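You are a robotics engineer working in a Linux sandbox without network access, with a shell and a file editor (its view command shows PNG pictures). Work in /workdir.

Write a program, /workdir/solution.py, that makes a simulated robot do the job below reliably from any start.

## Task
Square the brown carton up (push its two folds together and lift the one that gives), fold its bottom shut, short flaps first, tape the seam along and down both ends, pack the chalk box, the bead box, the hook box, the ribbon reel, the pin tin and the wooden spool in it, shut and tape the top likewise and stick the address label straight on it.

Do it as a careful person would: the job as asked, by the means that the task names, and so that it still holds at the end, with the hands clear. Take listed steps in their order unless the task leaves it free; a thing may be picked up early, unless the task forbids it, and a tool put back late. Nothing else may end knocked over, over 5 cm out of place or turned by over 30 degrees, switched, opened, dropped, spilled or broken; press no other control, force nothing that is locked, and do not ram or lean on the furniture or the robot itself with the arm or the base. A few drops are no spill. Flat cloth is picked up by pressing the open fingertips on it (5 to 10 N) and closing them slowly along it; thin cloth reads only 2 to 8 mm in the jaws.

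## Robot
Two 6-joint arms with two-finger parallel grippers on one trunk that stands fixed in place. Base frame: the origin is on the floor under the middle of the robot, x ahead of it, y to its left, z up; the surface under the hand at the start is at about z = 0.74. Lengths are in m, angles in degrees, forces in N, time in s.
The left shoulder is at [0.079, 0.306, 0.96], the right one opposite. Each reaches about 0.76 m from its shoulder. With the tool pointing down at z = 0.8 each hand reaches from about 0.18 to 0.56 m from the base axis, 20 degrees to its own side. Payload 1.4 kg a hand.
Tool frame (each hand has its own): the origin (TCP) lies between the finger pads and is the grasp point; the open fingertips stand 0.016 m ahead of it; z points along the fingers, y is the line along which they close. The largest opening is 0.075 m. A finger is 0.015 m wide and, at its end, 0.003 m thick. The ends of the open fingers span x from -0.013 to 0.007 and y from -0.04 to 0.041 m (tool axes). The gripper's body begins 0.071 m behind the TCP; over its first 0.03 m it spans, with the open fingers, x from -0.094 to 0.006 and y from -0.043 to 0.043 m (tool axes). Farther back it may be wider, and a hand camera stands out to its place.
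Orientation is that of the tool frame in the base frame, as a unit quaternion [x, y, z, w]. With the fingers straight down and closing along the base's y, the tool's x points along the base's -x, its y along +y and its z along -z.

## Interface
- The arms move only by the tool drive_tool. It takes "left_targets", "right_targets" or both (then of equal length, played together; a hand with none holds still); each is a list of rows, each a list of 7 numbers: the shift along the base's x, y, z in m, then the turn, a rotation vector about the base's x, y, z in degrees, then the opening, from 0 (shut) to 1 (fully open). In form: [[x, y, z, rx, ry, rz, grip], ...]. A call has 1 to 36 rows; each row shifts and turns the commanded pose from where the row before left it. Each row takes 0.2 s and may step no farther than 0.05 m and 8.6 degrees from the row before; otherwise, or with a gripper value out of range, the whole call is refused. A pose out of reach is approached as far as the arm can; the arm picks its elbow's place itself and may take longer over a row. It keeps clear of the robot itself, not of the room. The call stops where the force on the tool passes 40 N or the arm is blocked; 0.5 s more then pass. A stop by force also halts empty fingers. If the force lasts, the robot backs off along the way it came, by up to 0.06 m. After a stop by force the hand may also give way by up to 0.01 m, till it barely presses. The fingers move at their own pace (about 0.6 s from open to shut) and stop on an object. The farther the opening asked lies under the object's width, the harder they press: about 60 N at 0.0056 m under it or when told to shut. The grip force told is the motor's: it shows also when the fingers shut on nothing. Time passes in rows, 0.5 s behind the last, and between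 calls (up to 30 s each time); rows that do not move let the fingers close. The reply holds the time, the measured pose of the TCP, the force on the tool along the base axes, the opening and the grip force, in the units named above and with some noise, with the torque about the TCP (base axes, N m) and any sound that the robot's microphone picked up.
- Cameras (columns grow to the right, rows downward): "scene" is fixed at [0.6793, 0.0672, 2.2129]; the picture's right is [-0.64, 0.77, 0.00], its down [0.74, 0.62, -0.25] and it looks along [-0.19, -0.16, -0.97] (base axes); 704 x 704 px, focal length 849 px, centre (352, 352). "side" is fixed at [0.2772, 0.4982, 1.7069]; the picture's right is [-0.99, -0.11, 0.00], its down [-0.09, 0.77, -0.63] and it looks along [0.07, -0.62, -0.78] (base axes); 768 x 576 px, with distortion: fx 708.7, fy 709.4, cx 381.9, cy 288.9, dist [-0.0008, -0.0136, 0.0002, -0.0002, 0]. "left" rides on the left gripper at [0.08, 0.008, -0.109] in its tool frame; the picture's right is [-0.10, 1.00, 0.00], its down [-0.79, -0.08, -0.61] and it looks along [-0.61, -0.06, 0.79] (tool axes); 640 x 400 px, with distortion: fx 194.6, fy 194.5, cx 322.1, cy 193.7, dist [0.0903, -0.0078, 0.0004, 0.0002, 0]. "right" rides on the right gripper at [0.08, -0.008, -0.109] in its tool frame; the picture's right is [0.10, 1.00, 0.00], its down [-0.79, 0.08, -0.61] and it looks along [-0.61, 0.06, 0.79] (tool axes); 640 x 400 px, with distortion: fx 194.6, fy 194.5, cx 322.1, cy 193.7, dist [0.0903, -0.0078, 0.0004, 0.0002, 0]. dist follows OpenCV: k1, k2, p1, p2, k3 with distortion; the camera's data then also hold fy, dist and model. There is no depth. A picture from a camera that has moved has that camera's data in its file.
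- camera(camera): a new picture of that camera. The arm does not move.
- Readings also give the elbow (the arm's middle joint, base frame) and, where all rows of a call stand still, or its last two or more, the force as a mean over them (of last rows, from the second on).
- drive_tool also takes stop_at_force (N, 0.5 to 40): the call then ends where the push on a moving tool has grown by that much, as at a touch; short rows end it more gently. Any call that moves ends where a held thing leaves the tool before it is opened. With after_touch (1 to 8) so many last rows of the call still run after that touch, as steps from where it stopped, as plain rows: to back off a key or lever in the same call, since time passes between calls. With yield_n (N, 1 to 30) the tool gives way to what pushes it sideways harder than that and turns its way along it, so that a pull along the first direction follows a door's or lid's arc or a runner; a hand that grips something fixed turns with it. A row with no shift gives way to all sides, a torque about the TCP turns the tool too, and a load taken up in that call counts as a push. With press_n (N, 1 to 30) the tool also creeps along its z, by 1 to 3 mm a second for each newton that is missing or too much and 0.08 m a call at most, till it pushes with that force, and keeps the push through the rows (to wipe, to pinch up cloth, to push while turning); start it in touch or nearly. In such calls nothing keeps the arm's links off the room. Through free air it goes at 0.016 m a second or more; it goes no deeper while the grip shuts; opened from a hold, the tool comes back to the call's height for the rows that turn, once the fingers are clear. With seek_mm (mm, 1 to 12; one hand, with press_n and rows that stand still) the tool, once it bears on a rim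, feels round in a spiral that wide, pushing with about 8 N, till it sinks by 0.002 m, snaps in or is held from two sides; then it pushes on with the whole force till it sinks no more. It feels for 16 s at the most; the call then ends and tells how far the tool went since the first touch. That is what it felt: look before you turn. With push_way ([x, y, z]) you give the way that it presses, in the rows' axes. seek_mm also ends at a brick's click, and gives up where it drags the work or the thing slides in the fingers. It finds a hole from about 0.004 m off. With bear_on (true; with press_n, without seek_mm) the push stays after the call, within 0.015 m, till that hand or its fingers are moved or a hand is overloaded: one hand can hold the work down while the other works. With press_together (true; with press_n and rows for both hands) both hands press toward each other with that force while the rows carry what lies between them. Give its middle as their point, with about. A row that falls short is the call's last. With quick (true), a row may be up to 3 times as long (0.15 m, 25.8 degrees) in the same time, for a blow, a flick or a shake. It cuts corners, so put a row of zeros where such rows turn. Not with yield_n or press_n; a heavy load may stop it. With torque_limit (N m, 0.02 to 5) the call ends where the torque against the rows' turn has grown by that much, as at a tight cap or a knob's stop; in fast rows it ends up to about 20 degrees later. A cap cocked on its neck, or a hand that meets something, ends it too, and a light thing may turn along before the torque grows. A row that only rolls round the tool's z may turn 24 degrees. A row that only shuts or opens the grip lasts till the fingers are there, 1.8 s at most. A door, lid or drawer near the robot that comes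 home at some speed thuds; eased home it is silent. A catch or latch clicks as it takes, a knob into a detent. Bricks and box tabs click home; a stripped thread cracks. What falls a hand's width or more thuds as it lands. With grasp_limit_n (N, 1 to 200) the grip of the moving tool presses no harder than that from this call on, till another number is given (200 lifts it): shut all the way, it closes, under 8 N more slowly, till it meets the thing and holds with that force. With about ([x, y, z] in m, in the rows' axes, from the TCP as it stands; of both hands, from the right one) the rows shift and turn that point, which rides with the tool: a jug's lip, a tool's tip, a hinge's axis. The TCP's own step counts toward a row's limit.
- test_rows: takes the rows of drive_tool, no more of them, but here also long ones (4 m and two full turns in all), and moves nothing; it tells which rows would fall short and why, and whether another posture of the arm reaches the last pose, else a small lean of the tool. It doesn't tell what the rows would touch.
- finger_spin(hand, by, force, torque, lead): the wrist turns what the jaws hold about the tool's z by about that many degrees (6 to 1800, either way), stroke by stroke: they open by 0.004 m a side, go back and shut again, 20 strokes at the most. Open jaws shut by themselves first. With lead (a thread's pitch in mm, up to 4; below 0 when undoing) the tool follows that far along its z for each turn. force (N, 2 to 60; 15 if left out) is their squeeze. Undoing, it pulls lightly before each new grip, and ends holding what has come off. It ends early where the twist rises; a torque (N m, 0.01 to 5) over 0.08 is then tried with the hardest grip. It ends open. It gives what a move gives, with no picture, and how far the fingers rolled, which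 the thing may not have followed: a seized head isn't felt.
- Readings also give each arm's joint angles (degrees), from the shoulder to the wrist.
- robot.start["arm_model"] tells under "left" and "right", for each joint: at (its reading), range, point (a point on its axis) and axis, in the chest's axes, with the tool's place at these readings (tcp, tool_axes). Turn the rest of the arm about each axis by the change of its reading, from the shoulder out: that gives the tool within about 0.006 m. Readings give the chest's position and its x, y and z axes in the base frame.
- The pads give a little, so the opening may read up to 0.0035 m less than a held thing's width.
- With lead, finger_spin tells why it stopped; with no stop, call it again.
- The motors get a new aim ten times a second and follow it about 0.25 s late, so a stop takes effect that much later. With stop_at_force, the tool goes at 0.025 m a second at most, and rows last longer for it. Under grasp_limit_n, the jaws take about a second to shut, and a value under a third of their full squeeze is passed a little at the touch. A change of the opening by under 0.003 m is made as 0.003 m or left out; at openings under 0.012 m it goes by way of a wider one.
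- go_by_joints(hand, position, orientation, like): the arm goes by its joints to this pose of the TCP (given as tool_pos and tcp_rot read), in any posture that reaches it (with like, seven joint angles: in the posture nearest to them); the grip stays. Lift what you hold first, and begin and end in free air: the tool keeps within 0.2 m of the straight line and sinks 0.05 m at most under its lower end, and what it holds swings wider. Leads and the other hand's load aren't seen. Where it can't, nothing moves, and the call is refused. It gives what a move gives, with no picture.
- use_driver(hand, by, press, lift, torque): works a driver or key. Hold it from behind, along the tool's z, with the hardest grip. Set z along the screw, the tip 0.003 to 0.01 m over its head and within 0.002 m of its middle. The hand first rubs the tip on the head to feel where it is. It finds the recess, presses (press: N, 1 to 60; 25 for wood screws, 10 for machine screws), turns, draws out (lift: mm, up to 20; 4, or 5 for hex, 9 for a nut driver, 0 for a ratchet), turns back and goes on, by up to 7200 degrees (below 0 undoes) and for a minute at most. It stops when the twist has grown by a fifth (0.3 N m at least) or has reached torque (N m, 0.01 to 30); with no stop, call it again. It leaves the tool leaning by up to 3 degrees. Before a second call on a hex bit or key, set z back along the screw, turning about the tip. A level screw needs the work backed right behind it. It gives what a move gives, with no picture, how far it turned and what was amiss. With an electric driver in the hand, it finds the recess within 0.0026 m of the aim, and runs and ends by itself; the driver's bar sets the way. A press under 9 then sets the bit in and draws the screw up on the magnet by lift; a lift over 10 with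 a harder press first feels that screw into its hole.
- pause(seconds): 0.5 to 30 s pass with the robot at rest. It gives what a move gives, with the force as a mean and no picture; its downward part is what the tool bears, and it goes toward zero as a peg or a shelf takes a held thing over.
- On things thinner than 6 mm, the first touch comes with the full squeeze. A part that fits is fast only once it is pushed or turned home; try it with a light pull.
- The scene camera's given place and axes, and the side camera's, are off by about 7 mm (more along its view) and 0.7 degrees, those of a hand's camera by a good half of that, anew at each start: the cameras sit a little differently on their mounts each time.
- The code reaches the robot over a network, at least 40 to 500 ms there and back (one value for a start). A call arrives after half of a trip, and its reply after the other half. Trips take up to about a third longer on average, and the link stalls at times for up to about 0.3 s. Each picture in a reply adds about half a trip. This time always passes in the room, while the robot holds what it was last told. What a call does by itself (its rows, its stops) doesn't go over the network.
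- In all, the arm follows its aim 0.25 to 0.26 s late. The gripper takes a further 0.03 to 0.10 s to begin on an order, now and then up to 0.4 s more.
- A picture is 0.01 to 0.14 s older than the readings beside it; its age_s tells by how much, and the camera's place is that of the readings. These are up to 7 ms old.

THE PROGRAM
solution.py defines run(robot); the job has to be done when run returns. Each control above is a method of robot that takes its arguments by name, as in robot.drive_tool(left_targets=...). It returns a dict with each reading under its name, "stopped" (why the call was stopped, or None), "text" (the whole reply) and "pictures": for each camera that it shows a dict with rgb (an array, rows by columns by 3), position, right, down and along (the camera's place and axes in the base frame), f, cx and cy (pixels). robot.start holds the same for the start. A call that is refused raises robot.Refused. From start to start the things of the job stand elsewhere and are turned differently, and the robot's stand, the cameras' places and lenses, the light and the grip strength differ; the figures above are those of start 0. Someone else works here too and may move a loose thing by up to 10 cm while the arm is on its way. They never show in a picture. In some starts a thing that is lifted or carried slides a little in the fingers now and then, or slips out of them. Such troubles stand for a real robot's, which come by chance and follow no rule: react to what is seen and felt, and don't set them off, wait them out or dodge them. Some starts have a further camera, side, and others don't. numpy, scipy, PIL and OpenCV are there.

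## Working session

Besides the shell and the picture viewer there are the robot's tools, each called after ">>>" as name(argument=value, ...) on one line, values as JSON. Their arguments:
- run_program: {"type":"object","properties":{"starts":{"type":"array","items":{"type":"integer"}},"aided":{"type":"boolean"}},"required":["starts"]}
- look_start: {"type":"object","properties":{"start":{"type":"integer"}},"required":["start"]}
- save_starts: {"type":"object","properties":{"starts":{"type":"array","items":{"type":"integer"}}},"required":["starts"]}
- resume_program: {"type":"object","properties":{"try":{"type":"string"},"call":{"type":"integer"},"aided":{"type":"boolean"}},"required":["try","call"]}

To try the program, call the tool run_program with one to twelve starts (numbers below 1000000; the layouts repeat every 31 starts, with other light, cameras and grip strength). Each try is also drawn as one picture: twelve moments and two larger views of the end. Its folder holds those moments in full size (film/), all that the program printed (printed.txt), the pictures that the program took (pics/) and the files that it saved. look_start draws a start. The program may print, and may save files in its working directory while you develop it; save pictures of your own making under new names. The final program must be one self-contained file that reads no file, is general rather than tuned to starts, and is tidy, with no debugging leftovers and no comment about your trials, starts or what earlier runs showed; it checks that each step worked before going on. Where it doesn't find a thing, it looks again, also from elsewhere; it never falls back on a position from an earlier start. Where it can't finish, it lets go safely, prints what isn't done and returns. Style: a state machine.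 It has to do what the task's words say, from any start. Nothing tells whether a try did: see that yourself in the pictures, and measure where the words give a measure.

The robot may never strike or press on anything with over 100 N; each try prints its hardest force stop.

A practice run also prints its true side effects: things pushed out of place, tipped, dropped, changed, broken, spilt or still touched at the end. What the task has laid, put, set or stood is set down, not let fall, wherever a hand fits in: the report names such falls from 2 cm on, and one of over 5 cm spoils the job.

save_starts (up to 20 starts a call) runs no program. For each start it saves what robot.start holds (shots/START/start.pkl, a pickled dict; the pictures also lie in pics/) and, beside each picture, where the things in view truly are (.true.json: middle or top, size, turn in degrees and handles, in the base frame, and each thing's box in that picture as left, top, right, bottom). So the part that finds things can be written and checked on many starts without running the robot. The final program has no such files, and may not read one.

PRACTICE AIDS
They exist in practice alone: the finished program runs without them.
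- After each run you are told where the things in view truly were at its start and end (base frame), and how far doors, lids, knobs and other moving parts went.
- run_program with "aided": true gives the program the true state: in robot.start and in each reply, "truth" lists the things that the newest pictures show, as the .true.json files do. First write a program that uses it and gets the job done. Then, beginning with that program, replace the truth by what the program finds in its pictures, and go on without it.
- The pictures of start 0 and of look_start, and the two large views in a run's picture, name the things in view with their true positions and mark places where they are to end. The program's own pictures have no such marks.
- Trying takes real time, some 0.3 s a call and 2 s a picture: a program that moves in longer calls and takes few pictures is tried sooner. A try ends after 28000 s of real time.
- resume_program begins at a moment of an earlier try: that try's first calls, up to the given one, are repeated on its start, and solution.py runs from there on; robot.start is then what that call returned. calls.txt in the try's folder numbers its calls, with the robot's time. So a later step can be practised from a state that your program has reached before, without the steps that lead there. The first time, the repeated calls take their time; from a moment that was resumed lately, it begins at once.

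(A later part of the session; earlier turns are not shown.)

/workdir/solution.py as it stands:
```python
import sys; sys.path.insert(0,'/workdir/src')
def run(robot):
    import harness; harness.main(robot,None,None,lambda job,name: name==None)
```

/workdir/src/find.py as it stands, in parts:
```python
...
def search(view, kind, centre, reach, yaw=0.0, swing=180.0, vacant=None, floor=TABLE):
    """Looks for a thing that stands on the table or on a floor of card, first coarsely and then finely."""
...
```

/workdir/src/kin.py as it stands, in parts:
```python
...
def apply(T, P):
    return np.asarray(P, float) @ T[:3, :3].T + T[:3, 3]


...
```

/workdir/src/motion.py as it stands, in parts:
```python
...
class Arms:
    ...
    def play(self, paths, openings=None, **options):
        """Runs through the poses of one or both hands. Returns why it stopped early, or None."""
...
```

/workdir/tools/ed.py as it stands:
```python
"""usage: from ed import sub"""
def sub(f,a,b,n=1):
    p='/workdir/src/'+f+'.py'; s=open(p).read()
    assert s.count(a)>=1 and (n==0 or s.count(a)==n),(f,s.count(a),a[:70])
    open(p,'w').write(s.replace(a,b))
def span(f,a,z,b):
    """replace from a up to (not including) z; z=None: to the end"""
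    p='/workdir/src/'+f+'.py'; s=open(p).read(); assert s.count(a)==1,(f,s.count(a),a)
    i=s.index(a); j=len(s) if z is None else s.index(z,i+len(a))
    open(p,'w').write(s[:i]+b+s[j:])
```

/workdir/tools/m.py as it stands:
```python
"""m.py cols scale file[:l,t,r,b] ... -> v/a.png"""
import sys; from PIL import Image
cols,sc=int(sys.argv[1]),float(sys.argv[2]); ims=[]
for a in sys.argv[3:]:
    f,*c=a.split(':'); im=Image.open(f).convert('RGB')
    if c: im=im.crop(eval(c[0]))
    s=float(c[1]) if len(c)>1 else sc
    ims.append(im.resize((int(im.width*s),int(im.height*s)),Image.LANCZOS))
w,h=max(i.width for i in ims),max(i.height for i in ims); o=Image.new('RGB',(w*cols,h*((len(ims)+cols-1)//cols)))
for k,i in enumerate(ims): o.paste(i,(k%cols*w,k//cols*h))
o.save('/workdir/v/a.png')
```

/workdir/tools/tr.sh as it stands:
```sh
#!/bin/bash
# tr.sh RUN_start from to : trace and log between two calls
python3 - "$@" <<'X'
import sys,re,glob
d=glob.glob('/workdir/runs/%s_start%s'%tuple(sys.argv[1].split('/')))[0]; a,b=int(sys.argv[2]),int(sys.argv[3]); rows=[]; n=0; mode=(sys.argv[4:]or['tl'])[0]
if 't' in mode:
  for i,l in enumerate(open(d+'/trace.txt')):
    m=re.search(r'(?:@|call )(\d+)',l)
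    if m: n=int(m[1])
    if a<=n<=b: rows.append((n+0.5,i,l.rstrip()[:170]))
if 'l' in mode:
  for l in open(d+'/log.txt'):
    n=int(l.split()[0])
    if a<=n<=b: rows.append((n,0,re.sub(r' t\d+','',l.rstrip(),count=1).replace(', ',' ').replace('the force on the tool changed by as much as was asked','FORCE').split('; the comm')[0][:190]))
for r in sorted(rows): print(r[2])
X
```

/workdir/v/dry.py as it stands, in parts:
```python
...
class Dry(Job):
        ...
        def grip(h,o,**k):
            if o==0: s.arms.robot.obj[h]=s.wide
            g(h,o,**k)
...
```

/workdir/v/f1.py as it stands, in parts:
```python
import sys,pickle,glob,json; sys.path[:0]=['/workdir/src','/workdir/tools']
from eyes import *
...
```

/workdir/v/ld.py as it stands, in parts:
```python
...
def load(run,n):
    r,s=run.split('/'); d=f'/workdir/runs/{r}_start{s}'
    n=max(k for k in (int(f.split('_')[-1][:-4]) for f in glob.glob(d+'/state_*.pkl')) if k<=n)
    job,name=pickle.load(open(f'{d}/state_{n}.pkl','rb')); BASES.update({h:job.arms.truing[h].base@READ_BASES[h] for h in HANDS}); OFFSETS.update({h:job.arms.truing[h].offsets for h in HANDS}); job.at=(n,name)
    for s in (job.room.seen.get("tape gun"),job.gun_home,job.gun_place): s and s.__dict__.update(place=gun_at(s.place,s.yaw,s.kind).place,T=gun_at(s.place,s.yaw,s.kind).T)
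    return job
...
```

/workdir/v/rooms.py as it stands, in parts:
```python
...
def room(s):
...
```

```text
truly, at the start (base frame, m): brown carton middle [0.445, -0.075, 0.742], turned -90.0 degrees; chalk box middle [0.365, 0.114, 0.752], turned 66.0 degrees; brown carton inside top [0.401, -0.075, 0.818], turned -90.0 degrees; bead box middle [0.616, 0.064, 0.757], turned -132.0 degrees; hook box middle [0.585, 0.239, 0.75], turned -30.0 degrees; ribbon reel middle [0.359, 0.268, 0.754], turned -32.0 degrees; pin tin middle [0.445, 0.255, 0.753], turned 84.0 degrees; wooden spool middle [0.503, 0.115, 0.76], turned -125.0 degrees; address label middle [0.687, 0.207, 0.815], turned -105.0 degrees; cone holder middle [0.354, 0.533, 0.757], turned -87.0 degrees; cone holder middle [0.357, 0.473, 0.757], turned -87.0 degrees; brown carton front bottom flap middle [0.356, -0.075, 0.742], turned to 0.0 degrees (shut 90.0, open 0.0); felt pad middle [0.351, 0.609, 0.744], turned -87.0 degrees; brown carton left bottom flap middle [0.36, -0.04, 0.748], turned to 0.0 degrees (shut 90.0, open 0.0); brown carton back bottom flap middle [0.356, -0.225, 0.751], turned to 0.0 degrees (shut 90.0, open 0.0); cone holder middle [0.36, 0.413, 0.757], turned -87.0 degrees
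truly, at the end (base frame, m): brown carton middle [0.596, -0.145, 0.792], turned -47.0 degrees; chalk box middle [0.61, -0.22, 0.759], turned 128.0 degrees; brown carton inside top [0.54, -0.198, 0.748], turned -47.0 degrees; bead box middle [0.569, -0.166, 0.76], turned -47.0 degrees; hook box middle [0.524, -0.128, 0.757], turned -43.0 degrees; ribbon reel middle [0.493, -0.178, 0.761], turned 148.0 degrees; pin tin middle [0.561, -0.251, 0.76], turned 85.0 degrees; wooden spool middle [0.526, -0.217, 0.764], turned -6.0 degrees; address label middle [0.536, 0.172, 0.74], turned 0.0 degrees; spool rod middle [0.455, 0.362, 0.794], turned -87.0 degrees; cone holder middle [0.36, 0.413, 0.757], turned -87.0 degrees; cone holder middle [0.357, 0.473, 0.757], turned -87.0 degrees; cone holder middle [0.362, 0.353, 0.757], turned -87.0 degrees; spool rod middle [0.497, 0.364, 0.794], turned -87.0 degrees; cone holder middle [0.354, 0.533, 0.757], turned -87.0 degrees; spool rod middle [0.539, 0.366, 0.794], turned -87.0 degrees
truly, parts that move: brown carton front bottom flap turns from 90 (shut) to 0 (open) degrees: 0 at the start, -3.4 to 90.3 on the way, 90 at the end; brown carton left bottom flap turns from 90 (shut) to 0 (open) degrees: 0 at the start, -1.6 to 162.4 on the way, 89.7 at the end; brown carton back bottom flap turns from 90 (shut) to 0 (open) degrees: 0 at the start, -1.8 to 90.3 on the way, 90 at the end; brown carton left wall turns from 90 (shut) to 0 (open) degrees: 2 at the start, 2 to 90 on the way, 88.4 at the end; brown carton left top flap turns from 90 (shut) to 0 (open) degrees: 0 at the start, 0 to 146.6 on the way, 90 at the end; brown carton front top flap turns from 90 (shut) to 0 (open) degrees: 0 at the start, -2.6 to 90.3 on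 the way, 90.3 at the end; brown carton back wall turns from 90 (shut) to 0 (open) degrees: 178 at the start, 90 to 178 on the way, 91.6 at the end; brown carton back top flap turns from 90 (shut) to 0 (open) degrees: 0 at the start, 0 to 90.3 on the way, 90.2 at the end
@827 stick_label: stopped in row 1 (left hand): the force on the tool passed its limit at 41 N (the readings a
@857 stick_label: the label was not found
@887 stick_label: the label was not found
@917 stick_label: the label was not found
@947 stick_label: the label was not found
@977 stick_label: the label was not found
@1007 stick_label: the label was not found
@1037 stick_label: the label was not found
@1067 stick_label: the label was not found
@1071 Not done: sticking the label on, tidying up.
END call 1074 t1762 cpu98 mem261 [0.596,

start 162: the program ran to its end; ended at 1715 s after 986 calls; force stops 0; side effects: none; picture: runs/122_start162/film.png
truly, at the start (base frame, m): brown carton middle [0.423, -0.133, 0.742], turned -100.0 degrees; chalk box middle [0.292, -0.003, 0.752], turned 77.0 degrees; brown carton inside top [0.379, -0.125, 0.818], turned -100.0 degrees; bead box middle [0.37, 0.099, 0.757], turned -84.0 degrees; hook box middle [0.428, 0.221, 0.75], turned -94.0 degrees; ribbon reel middle [0.299, 0.092, 0.754], turned -174.0 degrees; pin tin middle [0.346, 0.204, 0.753], turned 79.0 degrees; wooden spool middle [0.55, 0.004, 0.76], turned 68.0 degrees; address label middle [0.507, 0.119, 0.815], turned -94.0 degrees; cone holder middle [0.298, 0.437, 0.757], turned -90.0 degrees; cone holder middle [0.298, 0.497, 0.757], turned -90.0 degrees; cone holder middle [0.298, 0.377, 0.757], turned -90.0 degrees; brown carton back bottom flap middle [0.309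, -0.264, 0.751], turned to 0.0 degrees (shut 90.0, open 0.0); brown carton back wall middle [0.396, -0.28, 0.751], turned to 178.0 degrees (shut 90.0, open 0.0); brown carton front bottom flap middle [0.336, -0.117, 0.742], turned to 0.0 degrees (shut 90.0, open 0.0); brown carton left bottom flap middle [0.346, -0.083, 0.748], turned to 0.0 degrees (shut 90.0, open 0.0)
truly, at the end (base frame, m): brown carton middle [0.533, -0.152, 0.792], turned -54.0 degrees; chalk box middle [0.538, -0.222, 0.759], turned 117.0 degrees; brown carton inside top [0.471, -0.196, 0.748], turned -54.0 degrees; bead box middle [0.503, -0.169, 0.76], turned 123.0 degrees; hook box middle [0.467, -0.118, 0.757], turned 131.0 degrees; ribbon reel middle [0.426, -0.165, 0.761], turned 158.0 degrees; pin tin middle [0.483, -0.251, 0.76], turned 43.0 degrees; wooden spool middle [0.451, -0.213, 0.764], turned 133.0 degrees; address label middle [0.448, -0.223, 0.845], turned -145.0 degrees; spool rod middle [0.391, 0.322, 0.794], turned -90.0 degrees; spool rod middle [0.433, 0.322, 0.794], turned -90.0 degrees; cone holder middle [0.298, 0.437, 0.757], turned -90.0 degrees; cone holder middle [0.298, 0.377, 0.757], turned -90.0 degrees; cone holder middle [0.298, 0.497, 0.757], turned -90.0 degrees; cone holder middle [0.298, 0.317, 0.757], turned -90.0 degrees; spool rod middle [0.475, 0.322, 0.794], turned -90.0 degrees
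truly, parts that move: brown carton back bottom flap turns from 90 (shut) to 0 (open) degrees: 0 at the start, -1.5 to 90.3 on the way, 90 at the end; brown carton back wall turns from 90 (shut) to 0 (open) degrees: 178 at the start, 89.9 to 178 on the way, 91.9 at the end; brown carton front bottom flap turns from 90 (shut) to 0 (open) degrees: 0 at the start, -5 to 90.3 on the way, 90 at the end; brown carton left bottom flap turns from 90 (shut) to 0 (open) degrees: 0 at the start, -1.8 to 165.7 on the way, 89.7 at the end; brown carton left wall turns from 90 (shut) to 0 (open) degrees: 2 at the start, 2 to 89.7 on the way, 88.1 at the end; brown carton left top flap turns from 90 (shut) to 0 (open) degrees: 0 at the start, -1.2 to 146.6 on the way, 90 at the end; brown carton front top flap turns from 90 (shut) to 0 (open) degrees: 0 at the start, -0.9 to 90.3 on the way, 90.2 at the end; brown carton back top flap turns from 90 (shut) to 0 (open) degrees: 0 at the start, -0.8 to 90.3 on the way, 90.3 at the end
@393 fetch: stopped in row 4 (right hand): the held thing left the tool; the commanded pose is now the measure
@493 stow: stopped in row 18 (right hand): the held thing left the tool; the commanded pose is now the measure
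@568 fetch: the fingers missed the pin tin
@586 fetch: the pin tin is not where it was seen
@631 fetch: the wooden spool is not where it was seen
@983 Done.
END call 986 t1714 cpu85 mem234 [0.533,
```

```bash
cd /workdir && cp bak/solution117.py solution.py; tools/tr.sh 122/161 812 838 tl | cut -c1-210; cat src/job5.py
```

```text
  peek@812 [-3  4  2] y-47.0 t90 sk88 bB90 bT90 rT90 gun err(uvw) [-1 -1 -2] y38.0 t0 | est y39 t0
813 go:56<lay_gun:34 R8 [0.5038 -0.4832 0.8229] F[-3.6 1.4 -4.0] w0.0218
814 lay_gun:35<move_gun:53 R7 [0.5039 -0.4833 0.7748] F[-0.3 0.1 -3.0] w0.0218
  peek@815 [-3  4  2] y-47.0 t90 sk88 bB90 bT90 rT90 gun err(uvw) [ 0 -1  0] y13.0 t1 | est y14 t0
816 lay_gun:39<move_gun:53 R1 [0.501 -0.4833 0.7693] F[-2.4 0.5 1.2] w0.0218
817 let_go:106<lay_gun:44 R1 [0.5009 -0.4834 0.7696] F[-0.3 0.2 -0.5] w0.0456
818 let_go:107<lay_gun:44 R3 [0.483 -0.4895 0.8229] F[2.5 -1.3 0.5] w0.0456
== return_gun call 818 t1326 cpu64
819 park:49<return_gun:229 R16 [0.2979 -0.2812 1.1807] F[-0.2 -1.3 -1.1] w0.0456
== stick_label call 820 t1330 cpu65
821 go:56<approach:126 L18 [0.5986 0.2305 0.924] F[-0.6 0.2 1.9] w0.0351
  see@822 label left 0.91 [-3  1] 0
Trouble in stick_label: stopped in row 1 (left hand): the force on the tool passed its limit at 41 N (the readings are from after the stop); the commanded pose is now the
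823 peel:15<stick_label:240 L8 [0.5982 0.2284 0.8344] F[-0.3 -0.6 1.4] w0.0351
824 peel:16<stick_label:240 L1 [0.5938 0.2301 0.8313] F[1.0 -0.5 -1.0] w0.0351
825 peel:16<stick_label:240 L1 [0.5932 0.23 0.8333] F[1.5 -0.1 -1.5] w0.0351
826 peel:17<stick_label:240 L5 [0.6293 0.2194 0.8401] F[-1.6 0.4 0.7] w0.0351
827 peel:18<stick_label:240 L1 [0.6319 0.2194 0.8465] F[0.9 -1.0 0.2] w0.0004 stops so far: 1 the hardest at 41 N stopped in row 1 (left hand): the force on the tool passed its limit at 41 N
   at call 827 run:168<grip:189<peel:18<stick_label:240
828 free_hands:257<regroup:279 L4 [0.6318 0.2194 0.8465] F[1.3 -1.6 -0.2] w0.0004 stops so far: 1 the hardest at 41 N
829 free_hands:257<regroup:279 R4 [0.2978 -0.281 1.1804] F[-0.1 0.4 -0.8] w0.0456 stops so far: 1 the hardest at 41 N
830 free_hands:263<regroup:279 L3 [0.6305 0.2197 0.8737] F[0.5 0.1 -1.2] w0.0004 stops so far: 1 the hardest at 41 N
831 park:49<free_hands:267 L18 [0.3145 0.4217 1.0793] F[0.8 0.0 0.9] w0.0004 stops so far: 1 the hardest at 41 N
832 locate:188<regroup:283 L15 [0.4972 0.0167 0.9334] F[0.0 0.2 0.5] w0.0004 stops so far: 1 the hardest at 41 N
833 locate:188<regroup:283 R7 [0.3832 -0.2943 0.9689] F[-0.5 -0.3 1.3] w0.0456 stops so far: 1 the hardest at 41 N
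  fit@836 slr (0.539 -0.195 -47) sk93 L89 R91 N91 F90 sup0.73 n379 | [-4  5  2] y-47.0 t90 sk88 bT90 fT90 lB90 lT90 rT90
== stick_label call 837 t1357 cpu66
838 park:49<peel:12 R7 [0.2973 -0.281 1.1802] F[0.1 -1.0 -1.2] w0.0456 stops so far: 1 the hardest at 41 N
from job4 import *


# ---------------------------------------------------------------- handling the label

class Labeller(Packer):
    """The moves that peel the label off its feeder and stick it on."""

    def peel(self):
        arms = self.arms
        hold = label_hold(*self.required(plan_label(self.room.seen['label'], self.carton, self.room.blocks('label')), 'take the label'))
        self.park(['right'])
        T = on_feeder(self.approach('left', 'label', lambda seen: over_label(on_feeder(seen) @ hold), 0.035)) @ hold
        ahead = unit(T[:3, 2] * (1, 1, 0))
        arms.line('left', shifted(T, -0.035 * ahead), step=0.012)
        arms.settle('left', arms.cmd['left'])
        arms.shift('left', 0.035 * ahead, step=0.008)
        arms.grip('left', 0, grasp_limit_n=60)
        PEEK(self, 'left')
        self.label, arms.load['left'] = hold, np.array([[*apply(inv(hold), (0.01, 0, -0.025)), 0.045]])
        self.room.seen['feeder'] = self.room.seen.pop('label')
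        for _ in range(4):
            arms.shift('left', 0.0175 * UP + 0.0035 * ahead, step=0.005)
            TRACE('peel', arms.force('left'), arms.width('left'), arms.sounds[-2:])
        arms.shift('left', 0.05 * UP)

    def views_of_label(self, place):
        yield self.eyes.look('scene', True)
        for skip in (0, 25, 50):
            if self.eyes.watch('right', place, 0.08, self.around(), skip, distances=(0.24, 0.3)):
                yield self.eyes.look('right', True)

    def show_label(self):
        """Holds the label over the carton and returns the hand's pose on it as it is seen there."""
        C, sight = self.carton, self.eyes.scene_eye - self.carton.top
        L = frame(C.top + 0.046 * sight / sight[2] + 0.04 * UP + 0.008 * C.e, rz(C.yaw))
        self.park(['right'])
        self.go('left', L @ self.label, step=0.02)
        for view in self.views_of_label(L[:3, 3] - 0.035 * UP):
            score, slide = search_hanging(view, between_pads(L, self.label))
            TRACE('hanging', view.camera, score, slide[:2, 3], azimuth(slide[:3, 0]))
            if score > 0.62:
                return inv(slide) @ self.label if abs(azimuth(slide[:3, 0])) > 2.2 else shifted(self.label, -0.5 * slide[:3, 3])
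        self.label, self.arms.load['left'] = None, NO_LOAD
        self.room.seen['label'] = self.room.seen.pop('feeder')
        raise Trouble('the label is not in the fingers')

    def lay_label(self):
        arms, hold = self.arms, self.show_label()
        C = self.unmoved(loose(0.005, 2))
        goal = label_place(C)
        T = goal @ hold
        R = self.required(plan_dab(C, T, self.room.blocks()), 'press the label on')
        arms.travel('right', dab(goal, R, (0.06, 0), 0.06), self.around(), 0)
        arms.line('left', shifted(T, 0.08 * UP + 0.012 * C.e), shifted(T, 0.055 * UP + 0.012 * C.e), step=0.005)
        self.labelled = True
        arms.line('left', shifted(T, 0.005 * UP), step=0.005)
        self.touch('right', dab(goal, R, (0.025, 0)), C.top[2])
        PEEK(self, 'right')
        self.label, arms.load['left'] = None, NO_LOAD
        arms.grip('left', 0.012)
        arms.line('left', shifted(T, 0.008 * UP - 0.04 * C.e), shifted(T, 0.04 * UP - 0.07 * C.e), step=0.008)
        arms.line('right', dab(goal, R, (0.025, 0)), dab(goal, R, (0.025, 0), 0.05), step=0.012)

    def find_label(self):
        C = self.carton
        for view in self.views_of_label(label_place(C)[:3, 3]):
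            seen = search(view, 'stuck label', label_place(C)[:3, 3], 0.05, C.yaw, 30, floor=C.top[2])
            TRACE('stuck', view.camera, seen.score, apply(inv(label_place(C)), seen.place), seen.yaw - C.yaw)
            if seen.score > 0.65:
                return seen.T
        raise Trouble('the label is not to be seen on the carton')

    def dab_label(self):
        """Presses the label on all over. Returns by how much it is askew."""
        C = self.carton
        L, R = self.find_label(), self.required(plan_dab(C, None, self.room.blocks()), 'press the label on')
        spots = [(x, y) for x in (0.01, 0.03, 0.048, -0.01, -0.03, -0.048) for y in (0, -0.027, 0.027)]
        self.go('right', dab(L, R, spots[0], 0.04), 0)
        L = shifted(L, self.touch('right', dab(L, R, spots[0]), C.top[2])[0] * UP)
        for spot in spots:
            self.arms.line('right', *[dab(L, R, spot, *press) for press in ((0.008, 0), (0.003, 0), (0, 3), (0, 7), (0, 7))])
            TRACE('dab', self.arms.force('right'))
            self.arms.line('right', dab(L, R, spot, 0.002), dab(L, R, spot, 0.008))
        self.arms.shift('right', 0.04 * UP)
        return wrap(azimuth(L[:3, 0]) - C.yaw)
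```

```bash
cd /workdir && cat tools/pic.py | head -20; python3 - <<'EOF'
import glob,re
for d in sorted(glob.glob('runs/122_*')+glob.glob('runs/113_*')+glob.glob('runs/111_*')):
    L=[l for l in open(d+'/log.txt') if re.search(r'peel:1[78]<',l)][:2]
    if len(L)==2:
        P=[list(map(float,re.search(r'\[(.*?)\]',l)[1].replace(',',' ').split())) for l in L]
        F=[re.search(r'F\[(.*?)\]',l)[1] for l in L]
        print(d[5:].replace('_start','/'),'z %.0f'%(P[0][2]*1000-815),'d',[round(1000*(b-a)) for a,b in zip(*P)],F[1].replace(',',''),end=' | ')
EOF
python3 tools/pic.py 122/161 822 834 835
```

```text
"""pic.py RUN/START CALL... -> paths of the pictures taken at (or last before) these calls"""
import sys,glob
def pic(run,call):
    d='/workdir/runs/%s_start%s'%tuple(run.split('/'))
    P=[p for p in sorted(glob.glob(d+'/pics/*.png'),key=lambda p:int(p.split('/')[-1].split('_')[0])) if '/000_' not in p]
    C=[int(l.split()[0]) for l in open(d+'/calls.txt') if 'camera' in l and l[0].isdigit()]
    C=C[len(C)-len(P):]
    return [p for p,c in zip(P,C) if c<=call][-1]
if __name__=='__main__': print(*[pic(sys.argv[1],int(c)) for c in sys.argv[2:]])
111/101 z 32 d [0, 0, -1] -2.1 -1.0 0.5 | 111/102 z 8 d [1, 0, 2] 0.0 0.1 1.7 | 111/103 z 8 d [0, 0, -1] -3.6 0.1 1.0 | 111/106 z 13 d [1, -1, 3] -0.4 -2.6 1.7 | 111/109 z 22 d [0, 1, 0] -1.9 0.1 3.4 | 111/112 z 7 d [0, -1, 1] -1.9 1.7 2.7 | 111/115 z 16 d [1, -1, 3] -1.4 -0.4 0.1 | 111/120 z 22 d [0, -1, 1] -0.6 1.6 2.0 | 111/122 z 13 d [1, 0, 2] -0.8 -1.4 0.3 | 111/96 z 6 d [1, -1, 2] -2.9 1.1 1.8 | 111/98 z 27 d [0, -1, -1] 1.0 -0.9 1.0 | 113/119 z 25 d [1, 0, 2] 1.4 0.8 1.5 | 113/130 z 20 d [4, 0, 7] -1.1 0.6 4.0 | 113/135 z 19 d [0, 0, 1] -2.5 -1.3 2.3 | 113/136 z 27 d [1, 0, 1] 0.4 -1.2 0.9 | 113/137 z 17 d [0, 0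, 0] -0.9 0.1 0.7 | 113/138 z 6 d [1, -1, 0] -1.9 0.6 0.9 | 113/139 z 7 d [4, -2, 8] -2.6 2.3 3.2 | 113/140 z 20 d [0, 0, 0] -3.2 -0.8 1.2 | 113/141 z 8 d [0, 0, -1] -1.5 -0.2 1.1 | 113/144 z 12 d [0, 0, 1] -2.1 0.8 0.8 | 113/145 z 4 d [0, 0, 1] -2.2 0.4 0.9 | 122/147 z 8 d [0, 0, 0] 0.1 -0.2 0.7 | 122/149 z 8 d [0, 1, 3] -2.2 -2.4 2.6 | 122/150 z 33 d [0, 0, -1] -0.3 -0.1 0.9 | 122/154 z 23 d [0, -1, 1] -2.2 -0.6 1.0 | 122/158 z 8 d [1, 0, 1] 1.9 -0.6 -0.9 | 122/159 z 17 d [1, 0, 2] -0.5 -0.3 -0.1 | 122/160 z 23 d [1, 0, 2] -1.2 0.0 0.4 | 122/161 z 25 d [3, 0, 6] 0.9 -1.0 0.2 | 122/162 z 11 d [2, -1, 5] -1.1 -1.0 2.7 | /workdir/runs/122_start161/pics/859_left.png /workdir/runs/122_start161/pics/871_scene.png /workdir/runs/122_start161/pics/872_left.png
```

View /workdir/v/a.png

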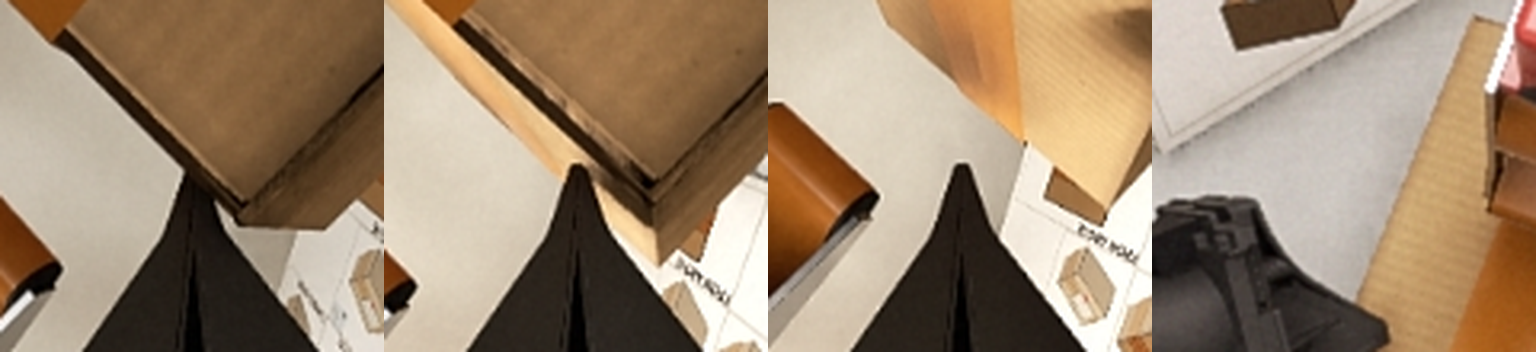

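```bash
cd /workdir && cat > v/e1.py <<'EOF'
import sys; sys.path.insert(0,'/workdir/tools')
from ed import *
sub('job5','''        arms.grip('left', 0, grasp_limit_n=60)
        PEEK(self, 'left')
        self.label, arms.load['left'] = hold, np.array([[*apply(inv(hold), (0.01, 0, -0.025)), 0.045]])
        self.room.seen['feeder'] = self.room.seen.pop('label')
''','''        self.label, arms.load['left'] = hold, np.array([[*apply(inv(hold), (0.01, 0, -0.025)), 0.045]])
        self.room.seen['feeder'] = self.room.seen.pop('label')
        struck_feeder = arms.play({'left': [arms.cmd['left']]}, {'left': 0}, grasp_limit_n=60)
        if struck_feeder:
            arms.grip('left', 0)
        PEEK(self, 'left')
''')
EOF
python3 v/e1.py; tools/tr.sh 122/157 600 660 t | cut -c1-170 | head -50; grep -n "spool" runs/122_start157/trace.txt | head -8 | cut -c1-150; sed -n '/    def note/,/    def locate/p' src/job1.py
```

```text
== fetch call 605 t1003 cpu73
    lift pin tin ('right', np.float64(140.64480241802087), (np.int64(25), 0, 0, 0))
  see@608 pin tin right 0.83 [ 0 -3] 0
    width 0.0451 [ 0.0001 -0.0011 -0.0021]
== stow call 612 t1019 cpu74
  fit@616 slr (0.432 -0.149 -64) sk92 L1 R2 N1 sup0.73 n239 | [0 0 2] y-64.0 t90 sk89 fT-2 rB90
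    way in pin tin [ 0.049 -0.023  0.   ] 180 25 0 2.5
    inside 0.061 [-0.     -0.0005  0.0017] [0.6 0.1 0.9]
  peek@625 [0 0 2] y-64.0 t90 sk89 bB90 fB90 lB90 rB90
== fetch call 627 t1040 cpu74
    lift wooden spool ('right', 28, (-15, 0, np.float64(-3.0), 0))
  see@629 wooden spool right 0.51 [-456  -63] 0
Trouble in fetch: the wooden spool is not where it was seen
   at call 629 approach:135<lift_item:16<fetch:219
  fit@638 slr (0.428 -0.152 -64) sk91 L1 R2 N-1 F-1 sup0.80 n448 | [1 1 2] y-65.0 t90 sk89 fT-2 lB90
== stand call 639 t1057 cpu76
== fetch call 640 t1057 cpu76
    lift wooden spool ('right', 28, (0, 0, np.float64(5.0), 0))
  see@643 wooden spool right 0.58 [-479  -33] 0
Trouble in fetch: the wooden spool is not where it was seen
   at call 643 approach:135<lift_item:16<fetch:219
  fit@652 slr (0.427 -0.152 -64) sk91 L1 R2 sup0.81 n445 | [1 1 2] y-65.0 t90 sk89 fT-2 lB90
== stand call 653 t1080 cpu78
== fetch call 654 t1080 cpu79
    lift wooden spool ('left', 232, (23, 0, np.float64(24.6), 0))
  see@657 wooden spool left 0.57 [-445  -63] 0
Trouble in fetch: the wooden spool is not where it was seen
   at call 657 approach:135<lift_item:16<fetch:219
71:  see@169 wooden spool scene 0.67 [ 0 -1] 0
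97:  see@252 wooden spool scene 0.67 [-1  0] 0
160:  see@362 wooden spool scene 0.08 [-49 114] 0
161:  see@362 wooden spool scene 0.62 [101 114] 0
162:    review wooden spool 0.6158 [0.1532 0.0096 0.    ]
169:  see@377 wooden spool scene -0.03 [-101    5] 0
170:  see@377 wooden spool scene 0.65 [106  83] 0
171:    review wooden spool 0.6474 [0.1968 0.0832 0.    ]
    def note(self, name, views=()):
        self.room.seen[name] = self.find(name, views)

    def approach(self, hand, name, hover, opening):
        """Takes a hand over a thing and checks that it has not been moved, from there or else from elsewhere."""
        was = self.room.seen[name]
        self.go(hand, hover(was), opening)
        seen = self.sight(self.eyes.look(hand), name, was.place, 0.03, was.yaw, 180 if name in ITEMS else 30)
        unclear = seen.score < 0.8 * SURE.get(name, 0.6)
        if unclear:
            self.park()
            found = self.find(name)
            seen = seen if seen.score > 0.55 * SURE.get(name, 0.6) and agree(seen, found) else found
        self.room.seen[name] = seen
        if not agree(seen, was):
            raise Trouble('the %s is not where it was seen' % name)
        if unclear:
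            self.go(hand, hover(seen), opening)
        return seen

    def review(self):
        """Checks with the scene camera that the loose things in its sight are still in their places."""
        view = self.eyes.look('scene')
        for name in [n for n in ('tape gun', 'label', *ITEMS) if n in self.room.seen]:
            was, eye = self.room.seen[name], view.T[:3, 3]
            P = np.array([vec(*b.T[:2, 3], was.place[2]) + d for b in self.room.shapes(name) for d in 0.025 * SHELL[SHELL[:, 2] == 0][::3]])
            far = np.linalg.norm(P - eye, axis=1, keepdims=True)
            if view.shows(P).all() and first_hits(eye, (P - eye) / far, self.carton.blocks())[0].min() > 8:
                sure = SURE.get(name, 0.6)
                if search(view, was.kind, was.place, 0.004, was.yaw, 0).score < 0.75 * sure:
                    seen = self.sight(view, name, *self.region(name))
                    TRACE('review', name, seen.score, seen.place - was.place)
                    self.room.seen[name] = seen if seen.score > sure else was

    def true_up(self, scene):
        """Views the flat carton from many poses to learn how the arms and cameras truly lie. Returns the views."""
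        arms, C, sightings, views = self.arms, self.carton, [], []
        blocks = [Block(b.T, b.half + 0.025) for b in self.around()] + [standing((0.6, 0), 0, (0.85, 2, 0.1))]
        for hand in HANDS:
            poses = [T for T in vantages(hand, C.middle, (0.29, 0.38)) if spare(hand, ik(hand, T)) > 10
                     and comfort({hand: T}, 0, blocks) > 10 and T[2, 3] > TABLE + 0.14]
            joints = np.array([ik(hand, T) for T in poses]) * vec(2, 2, 2, 1, 1, 0.7)
            picked = [0]
            while len(picked) < 5:
                picked.append(int(np.linalg.norm(joints[:, None] - joints[picked], axis=2).min(axis=1).argmax()))
            for i in sorted(picked[1:], key=lambda k: joints[k, 5]) + [0]:
                arms.travel(hand, poses[i], blocks, 0)
                view = self.eyes.look(hand)
                fit = Fit(C, loose(0, 0), [view])
                views.append(view)
                if fit.found > 80 and fit.support > 0.5:
                    sightings.append((hand, view.reads[hand], fit.moves[0] @ view.tool @ arms.truing[hand].mount,
                                      fit.P[-6:, -6:] * np.outer(view.spread, view.spread)))
            arms.park(hand, blocks)
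        again = Fit(C, loose(0.006, 1.5), [self.eyes.look('scene')])
        if again.support < 0.5 or np.linalg.norm(again.shape.middle - C.middle) > 0.004:
            raise Trouble('the carton moved while it was measured')
        truing, slide, misses = calibrate(sightings, C.middle)
        if min(sum(s[0] == h and m < 60 for s, m in zip(sightings, misses)) for h in HANDS) < 3:
            raise Trouble('the views of the carton do not agree')
        arms.true_up(truing)
        self.carton, self.eyes.doubt = C.but(slide @ C.T), 1.0
        scene.pivot, scene.spread = scene.T[:3, 3], vec(0.007, 0.007, 0.012, 0.7, 0.7, 0.7)
        self.eyes.scene_move = Fit(self.carton, loose(0, 0), [scene]).moves[0] @ self.eyes.scene_move
        return [self.eyes.place(view) for view in [scene] + views]

    def locate(self, spread, watchers=HANDS, cameras=(), guesses=()):
```

```bash
cd /workdir && sed -n '150,180p' runs/122_start157/trace.txt | cut -c1-150; cat > /tmp/sp.py <<'EOF'
import pickle,sys
f=open('/workdir/runs/122_start157/calls.pkl','rb'); last=None
while True:
    try: n,k,kw,r=pickle.load(f)
    except EOFError: break
    for t in r.get('truth',[]) or []:
        if t['name']=='wooden spool' and t['centre']!=last: last=t['centre']; print(n,r['time_s'],last,t.get('tilt'))
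EOF
python3 /tmp/sp.py | head -12; sed -n '/^35[0-9] /p;/^36[0-2] /p' runs/122_start157/log.txt | cut -c1-90; python3 tools/m.py 3 1.0 $(for p in $(python3 tools/pic.py 122/157 252 362 377); do echo $p:130,130,640,560; done)
```

```text
    roll [-0.1275 -0.054  54.      2.      1.    ] [-0.1256 -0.003  -0.0579] 54 []
    roll [-0.1275 -0.054  58.      2.      1.    ] [-0.128  -0.0027 -0.0589] 58 ['snap']
    roll [-0.16  0.05 65.    0.    0.  ] [-0.1615 -0.0003  0.0483] 65 []
    roll [-0.02  0.08 70.    0.    0.  ] [-0.0238 -0.0018  0.0784] 71 []
    rips [3] [3] [7] [3]
== check_tape call 349 t530 cpu41
  peek@353 [-4  4  0] y-50.0 t90 sk89 bB90 fB90 lB90 gun err(uvw) [-2  4  6] y54.0 t1 | est y54 t2
  fit@361 slr (0.486 -0.227 -50) sk88 L90 R90 N89 F90 sup0.77 n473 | [1 0 0] y-50.0 t90 sk89 bB90 fB90 lB90 rB90
  fit@361 slr (0.486 -0.227 -50) sk89 L90 R90 N33 F53 sup0.50 n404 | [1 0 0] y-50.0 t90 sk89 bB90 fB90 lB90 rB90
== turn_round call 361 t552 cpu42
  see@362 wooden spool scene 0.08 [-49 114] 0
  see@362 wooden spool scene 0.62 [101 114] 0
    review wooden spool 0.6158 [0.1532 0.0096 0.    ]
    goal [ 0.48   -0.13    0.7945] -66.0
    goal [ 0.64  -0.14   0.866] -76.0
    carry {'left': (55, 45, -45), 'right': (70, 45, -90)}
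  fit@367 slr (0.486 -0.227 -49) sk88 L90 R90 N89 F90 sup0.75 n436 | [1 1 0] y-50.0 t90 sk89 bB90 fB90 lB90 rB90
  fit@376 slr (0.648 -0.143 -79) sk88 L89 R90 N89 F90 sup0.78 n505 | [-1 -1  0] y-79.0 t90 sk89 bB90 fB90 lB90 rB90
== turn_round call 376 t591 cpu47
  see@377 wooden spool scene -0.03 [-101    5] 0
  see@377 wooden spool scene 0.65 [106  83] 0
    review wooden spool 0.6474 [0.1968 0.0832 0.    ]
    goal [ 0.42   -0.23    0.7945] -76.0
== lay_on_side call 377 t591 cpu49
    swing {'left': (45, 30, -30), 'right': (45, 30, -30)}
  fit@382 slr (0.648 -0.140 -79) sk89 L89 R90 N89 F90 sup0.71 n686 | [0 1 0] y-79.0 t90 sk89 lB90 rB90
  fit@387 slr (0.652 -0.138 -78) sk89 L89 R90 N89 F90 sup0.67 n662 | [-2  0  0] y-78.0 t99 sk89 lB90 rB90
  fit@387 slr (0.655 -0.137 -78) sk89 L89 R90 N89 F90 sup0.67 n659 | [2 1 2] y-78.0 t99 sk89 lB90 rB90
  peek@390 [-12  -1  -3] y-79.0 t177 sk89 fB90 lB90 
  fit@396 slr (0.636 -0.148 -78) sk88 L89 R90 N89 F90 sup0.11 n109 | [-26 -10 -29] y-78.0 t180 sk89 bB90 fB90 lB90
  fit@396 slr (0.586 -0.153 -79) sk92 N1 sup0.75 n546 | [0 1 0] y-78.0 t180 sk89 bB90 fB90 lB90
350 t538 go:56<lay_gun:34 R36 [0.6041, -0.4701, 0.8788] F[0.4, -1.5, -3.1] w0.0218 
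351 t539 go:56<lay_gun:34 R3 [0.5786, -0.4724, 0.8238] F[-3.7, 2.7, -3.6] w0.0218 
352 t541 lay_gun:35<rest_gun:177 R7 [0.5775, -0.4719, 0.7746] F[0.6, -0.5, -4.4] w0.0218 
354 t542 lay_gun:39<rest_gun:177 R1 [0.5775, -0.4722, 0.7692] F[1.3, -1.3, -1.0] w0.0218 
355 t543 let_go:106<lay_gun:44 R1 [0.5772, -0.4714, 0.7687] F[1.5, -2.0, -0.3] w0.0458 
356 t544 let_go:107<lay_gun:44 R3 [0.5593, -0.4904, 0.8219] F[-0.2, -0.9, -0.6] w0.0458 
357 t546 locate:188<check_tape:168 L6 [0.4254, -0.0351, 1.0365] F[2.4, -1.5, 0.7] w0.0000 
358 t552 locate:188<check_tape:168 R28 [0.2762, -0.2189, 1.0396] F[0.7, -0.3, 0.8] w0.0458
```

View /workdir/v/a.png

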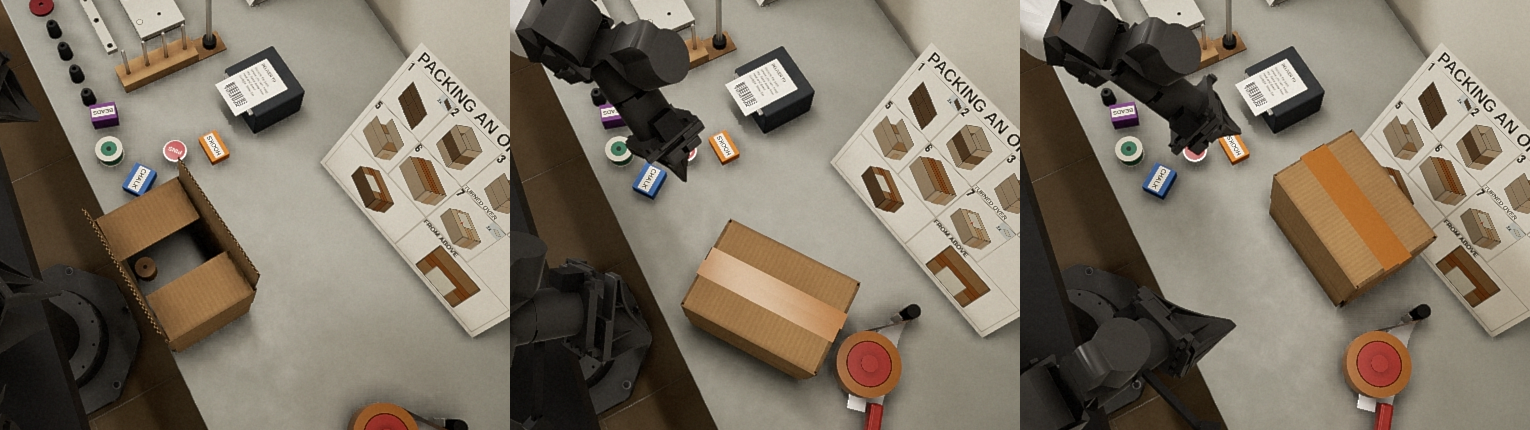

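```bash
cd /workdir && grep -n "WORK_ZONE =" -A0 src/plan.py; grep -n "^def free_room" -A6 src/plan.py; grep -n "def points" -A5 src/carton.py; grep -n "def solid" -A5 src/carton.py; grep -n "\.points(" src/*.py | grep -v "dev\|harness" | cut -c1-190; grep -n "_SPOTS =" src/plan.py; sed -n '/    def region/,/    def note/p' src/job1.py; sed -n '1,30p' runs/122_start157/trace.txt | grep -v "fit@" | cut -c1-120 | head -24
```

```text
831:WORK_ZONE = standing((0.56, -0.25), 12, (0.52, 0.4, 0.05))
31:def free_room(C, room, blocks):
32-    """How many millimetres the carton stays clear of the blocks and of the table's front edge."""
33-    P = C.points()
34-    return 1000 * min(distances(P, blocks).min() - 0.008, room.inland(P) - 0.005)
35-
36-
37-def pin_pose(C, R, along):
63:    def points(self):
64-        """Points all round the walls and the straight flaps."""
65-        along, across, up = SHELL.T
66-        low, high = (RIM['N'] + (BOARD if shut else FLAP) for shut in (self.sealed, min(self.flaps.values()) > 80))
67-        return (self.middle + np.outer(along * (LENGTH / 2 + BOARD), self.e) + np.outer(across * (WIDTH / 2 + BOARD), self.g)
68-                + np.outer(up * (low + high) - low, self.w))
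70:    def solid(self):
71-        """One block round the squared carton without the flaps of its working end."""
72-        open_end = 0 if self.sealed else FLAP / 2
73-        half = vec(LENGTH / 2, WIDTH / 2, RIM['N'] + open_end) + BOARD
74-        return Block(frame(self.middle - open_end * self.w, self.T[:3, :3]), half, True)
src/plan.py:33:    P = C.points()
src/plan.py:107:    yield 1000 * min(distances(C.but(skew=a).points(), blocks).min() for a in (135, 2)) + 3
src/plan.py:165:            yield 1000 * distances(c.points(), blocks).min()
src/plan.py:780:    yield 1000 * min(distances(c.points(), blocks).min() for c in (swung(C, 30), swung(C, 60), turned_over(C))) - 10
827:FOLDING_SPOTS = places(0.42, -0.17, (-78, -86, -70))
828:SEALING_SPOTS = places(0.475, -0.22, (-52, -57, -47, -62, -42))
829:SWINGING_SPOTS = places(0.5, -0.2, (-76, -84, -68))
830:PACKING_SPOTS = places(0.44, -0.21, (-76, -71, -81, -66))
    def region(self, name):
        """Where a thing is looked for: middle, reach, yaw, its swing, and the places that others take up."""
        room = self.room
        if name == 'flat carton':
            return vec(0.47, -0.22, TABLE), (0.28, 0.35), -88, 48
        if room.bench is None:
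            ahead = {'rod block': (0.06, 0.5, 0), 'tape gun': (-0.07, -0.34, 0)}[name]
            return self.carton.middle + ahead, 0.2, 5, 25
        yaw = azimuth(room.bench[:3, 0])
        if name == 'tape gun' and name in room.seen:
            return room.seen[name].place, 0.36 if name in self.fallen else 0.15, room.seen[name].yaw, 180 if name in self.fallen else 60
        if name in Room.LANDMARKS:
            T = room.bench @ Room.LANDMARKS[name]
            return T[:3, 3], 0.13, azimuth(T[:3, 0]), 25
        if name == 'sheet':
            return apply(room.bench, (0.43, 0.48, 0)), 0.13, yaw, 25
        if name == 'label':
            return apply(room.bench, (0.37, 0.82, 0)), 0.2, yaw - 90, 55
        others = [b for n in room.seen if n not in (name, 'rod block') for b in room.shapes(n)]
        taken = [standing(apply(room.bench, (*p, 0)), yaw, (1, 1, 0.2)) for p in ((-0.5, 0.8), (-0.5, 0), (0.4, 1.45))]
        taken += [Block(b.T, b.half + 0.012) for b in others]
        taken += [Block(shifted(b.T, lift * UP), b.half + 0.008) for b in self.carton.blocks() for lift in (0.015, 0.035)]
        if name in self.fallen:
            return apply(room.bench, (0.3, 0.5, 0)), (0.38, 0.55), 0, 180, vacancy(taken, others + [self.carton.solid()] + self.carton.blocks())
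        return apply(room.bench, (0.23, 0.74, 0)), 0.29, 0, 180, vacancy(taken)

    def views_of(self, target, reach):
        """One view after another of a patch of the table: the scene camera's, then the hands' from several sides."""
        yield self.eyes.look('scene')
        hands = sorted(HANDS, key=lambda h: np.linalg.norm(target - arm_base(h)))
        for i, (x, y) in enumerate(((0, 0), (-0.5, 0), (0.5, 0), (0, -0.5), (0, 0.5))):
            hand = hands[i == 3]
            if self.eyes.watch(hand, target + np.max(reach) * vec(x, y, 0), 0.15, self.around(), 25 * i, distances=(0.3, 0.36, 0.43)):
                yield self.eyes.look(hand)
                yield self.eyes.look('scene')

    def sight(self, view, name, *region, **options):
        """The best match of a thing in a view; one that has fallen may lie in any way."""
        kinds = [kind for kind in FALLEN if kind.startswith(name) and name in self.fallen] or [name]
        kinds += [was.kind for n, was in self.room.seen.items() if n == name and was.kind in LEANING]
        seen = max((search(view, kind, *region, **options) for kind in kinds), key=likelihood)
        yaw, period = self.room.seen.get(name, seen).yaw, min(STENCILS[seen.kind].period, 180 if name in ITEMS else 360)
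        return Sighting(seen.kind, seen.place, yaw + wrap(seen.yaw - yaw, period or 1e-6), seen.score)

    def find(self, name, views=()):
        """Looks for a thing on the table, first in the given views and then in new ones."""
        region = self.region(name)
        patch = (self.room.seen[name].place, 0.3) if name in self.room.seen else region[:2]
        for view in itertools.chain(views, self.views_of(*patch)):
            sighting = self.sight(view, name, *region)
            if name == 'tape gun' and name in self.fallen and (sighting.score < 0.8 or sighting.kind in LEANING):
                sighting = max(sighting, search_leaning(view, *region[:2]), key=likelihood)
            if sighting.score > SURE.get(name, 0.6):
                return sighting
        self.fallen.add(name)
        raise Trouble('the %s was not found' % name)

    def note(self, name, views=()):
== survey call 1 t1 cpu0
  cal [1 3 3 1 6 6 3 3 8 1] [ 0.006  0.001  0.     0.     0.    -0.14 ]
  see@27 pin tin scene 0.69 [-2  0] 0
== clear_bench call 27 t55 cpu9
== make_room call 27 t55 cpu9
  see@29 pin tin scene 0.69 [-2  0] 0
    slide 3.0841 11.0217 [ 0.02   -0.02   -0.0003] 0.0
    feel left 0.7462 0.0008 [-1.6  0.3  1. ]
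    feel left 0.7443 0.0009 [-1.7  0.7  0.2]
    feel left 0.7431 0.0017 [0.2 0.7 0.8]
    feel left 0.7415 0.0021 [ 0.2 -0.7 -0.3]
    feel left 0.7406 0.0032 [-0.7  1.6  4.5]
    feel left 0.74 0.0046 [-5.3  2.9  6.3]
    table left 0.0009 -0.0006
    feel right 0.7469 0.0004 [-1.3 -0.1  0. ]
    feel right 0.7453 0.0008 [0.  0.4 1.4]
    feel right 0.7435 0.001 [-1.2  0.3  1. ]
    feel right 0.7424 0.0019 [ 0.2 -0.2  2.7]
    feel right 0.7421 0.0035 [-1.5 -0.3  5. ]
    table right 0.0028 0.0005
== square call 60 t96 cpu12
    feel right 0.7472 -0.0005 [ 0.   0.  -0.1]
    feel right 0.7463 0.0006 [0.6 0.5 0.4]
    feel right 0.7434 -0.0004 [-2.1  1.2  0.5]
```

```bash
cd /workdir && sed -n '/^def vacancy/,/^def /p' src/find.py | head -14; grep -n "    def carry" -A22 src/job2.py | cut -c1-170; grep -n "    def shift_carton" -A16 src/job2.py | cut -c1-170; grep -n "^== \|gun" runs/122_start156/trace.txt | sed -n '12,40p' | cut -c1-130 | grep -v peek; cat v/ld.py; sed -n '/^def best(/,/^def /p' src/*.py | head -16
```

```text
def vacancy(taken, screens=None):
    """A test for points that lie outside of the taken blocks; with screens, an eye must also look down on them freely."""
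    def vacant(P, eye):
        far = np.linalg.norm(P - eye, axis=1)
        rays = (P - eye) / far[:, None]
        in_sight = not screens or (rays[:, 2] < -0.6) & (first_hits(eye, rays, screens)[0] > far)
        return (distances(P, taken) > 0) & in_sight

    return vacant


def search(view, kind, centre, reach, yaw=0.0, swing=180.0, vacant=None, floor=TABLE):
148:    def carry(self, goal):
149-        """Shifts the carton to the goal when it lies or its upper end is shut."""
150-        plans = self.required(plan_carry(self.carton, goal, self.room.blocks()), 'shift the carton')
151-        TRACE('carry', plans)
152-        at, C = self.clamp_ends(HANDLE, plans), self.carton
153-        self.arms.both(*[at(C.but(blend(C.T, goal.T, s)), 0.004) for s in (0, 0.25, 0.5, 0.75, 1)], step=0.006)
154-        C = self.carton = C.but(goal.T)
155-        self.arms.both(at(C, 0), at(C, 0, 0), at(C, 0.01, 0, 0.02), step=0.008)
156-
157-    def drag(self, hand, T, way, force):
158-        """Presses the fingertips on a thing at T and draws it along."""
159-        self.go(hand, shifted(T, 0.035 * UP), 0)
160-        pushes = [(shifted(T, share * way), force * (0.4 * min(5 * share, 1) * unit(way) - UP)) for share in (0, 0.2, 1)]
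161-        self.arms.line(hand, T, *[loaded(hand, P, [(push, apply(P, TIP))]) for P, push in pushes], step=0.007)
162-        PEEK(self, hand)
163-        self.arms.line(hand, shifted(T, way), shifted(T, way + 0.035 * UP), step=0.012)
164-
165-    def shift_carton(self, goal):
166-        """Takes the standing carton to the goal or part of the way: between two fingertips, by a long flap or under one fingertip."""
167-        C, blocks = self.carton, self.room.blocks()
168-        bends = [(k, BEND[k] if C.flaps[k] > 10 else -1) for k in 'FN' if C.flaps[k] < 70]
169-
170-        def means():
165:    def shift_carton(self, goal):
166-        """Takes the standing carton to the goal or part of the way: between two fingertips, by a long flap or under one fingertip."""
167-        C, blocks = self.carton, self.room.blocks()
168-        bends = [(k, BEND[k] if C.flaps[k] > 10 else -1) for k in 'FN' if C.flaps[k] < 70]
169-
170-        def means():
171-            for part in (C.but(blend(C.T, goal.T, share)) for share in (1, 0.5, 0.25)):
172-                if min(C.flaps.values()) > 28:
173-                    yield plan_carry(C, part, blocks)[0], functools.partial(self.carry, part)
174-                for bend in bends:
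175-                    yield plan_bend(C, *bend, blocks, part)[0], functools.partial(self.bend, *bend, part)
176-            if not bends:
177-                margin, option = plan_carton_drag(C, goal, self.room, blocks)
178-                yield margin, functools.partial(self.drag, *option, 12)
179-
180-        self.required(best(means(), lambda plan: plan[:1], LEAST_MARGIN), 'shift the carton')[1]()
181-        self.locate(loose(0.012, 4, 1.5, 3, 6))
110:  see@276 tape gun right 0.90 [2 1] 1
114:== take_gun call 287 t409 cpu31
115:  see@289 tape gun right 0.75 [7 2] 0
118:== tape call 294 t422 cpu32
158:== check_tape call 341 t515 cpu33
162:== turn_round call 353 t538 cpu34
167:== turn_round call 364 t567 cpu47
172:== turn_round call 375 t597 cpu59
177:== turn_round call 386 t625 cpu71
182:== turn_round call 397 t655 cpu84
187:== turn_round call 408 t686 cpu97
192:== turn_round call 419 t715 cpu110
197:== turn_round call 430 t746 cpu124
202:== turn_round call 441 t776 cpu137
import sys,pickle,glob,time; sys.path.insert(0,'/workdir/src'); sys.path.insert(0,'/workdir/v')
from job import *
np.set_printoptions(precision=3,suppress=True,linewidth=200)
def load(run,n):
    r,s=run.split('/'); d=f'/workdir/runs/{r}_start{s}'
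    n=max(k for k in (int(f.split('_')[-1][:-4]) for f in glob.glob(d+'/state_*.pkl')) if k<=n)
    job,name=pickle.load(open(f'{d}/state_{n}.pkl','rb')); BASES.update({h:job.arms.truing[h].base@READ_BASES[h] for h in HANDS}); OFFSETS.update({h:job.arms.truing[h].offsets for h in HANDS}); job.at=(n,name)
    for s in (job.room.seen.get("tape gun"),job.gun_home,job.gun_place): s and s.__dict__.update(place=gun_at(s.place,s.yaw,s.kind).place,T=gun_at(s.place,s.yaw,s.kind).T)
    return job
def stream(p):
    f=open(p,'rb')
    while True:
        try: yield pickle.load(f)
        except EOFError: return
def best(options, margins, enough=15.0):
    """The option whose least margin is largest, with that margin; or the first one whose margins are all enough."""
    top = (-math.inf, None)
    for option in options:
        least = math.inf
        for margin in margins(option):
            least = min(least, margin)
            if least <= top[0] + 0.02:
                break
        else:
            top = (least, option)
            if least >= enough:
                break
    return top
```

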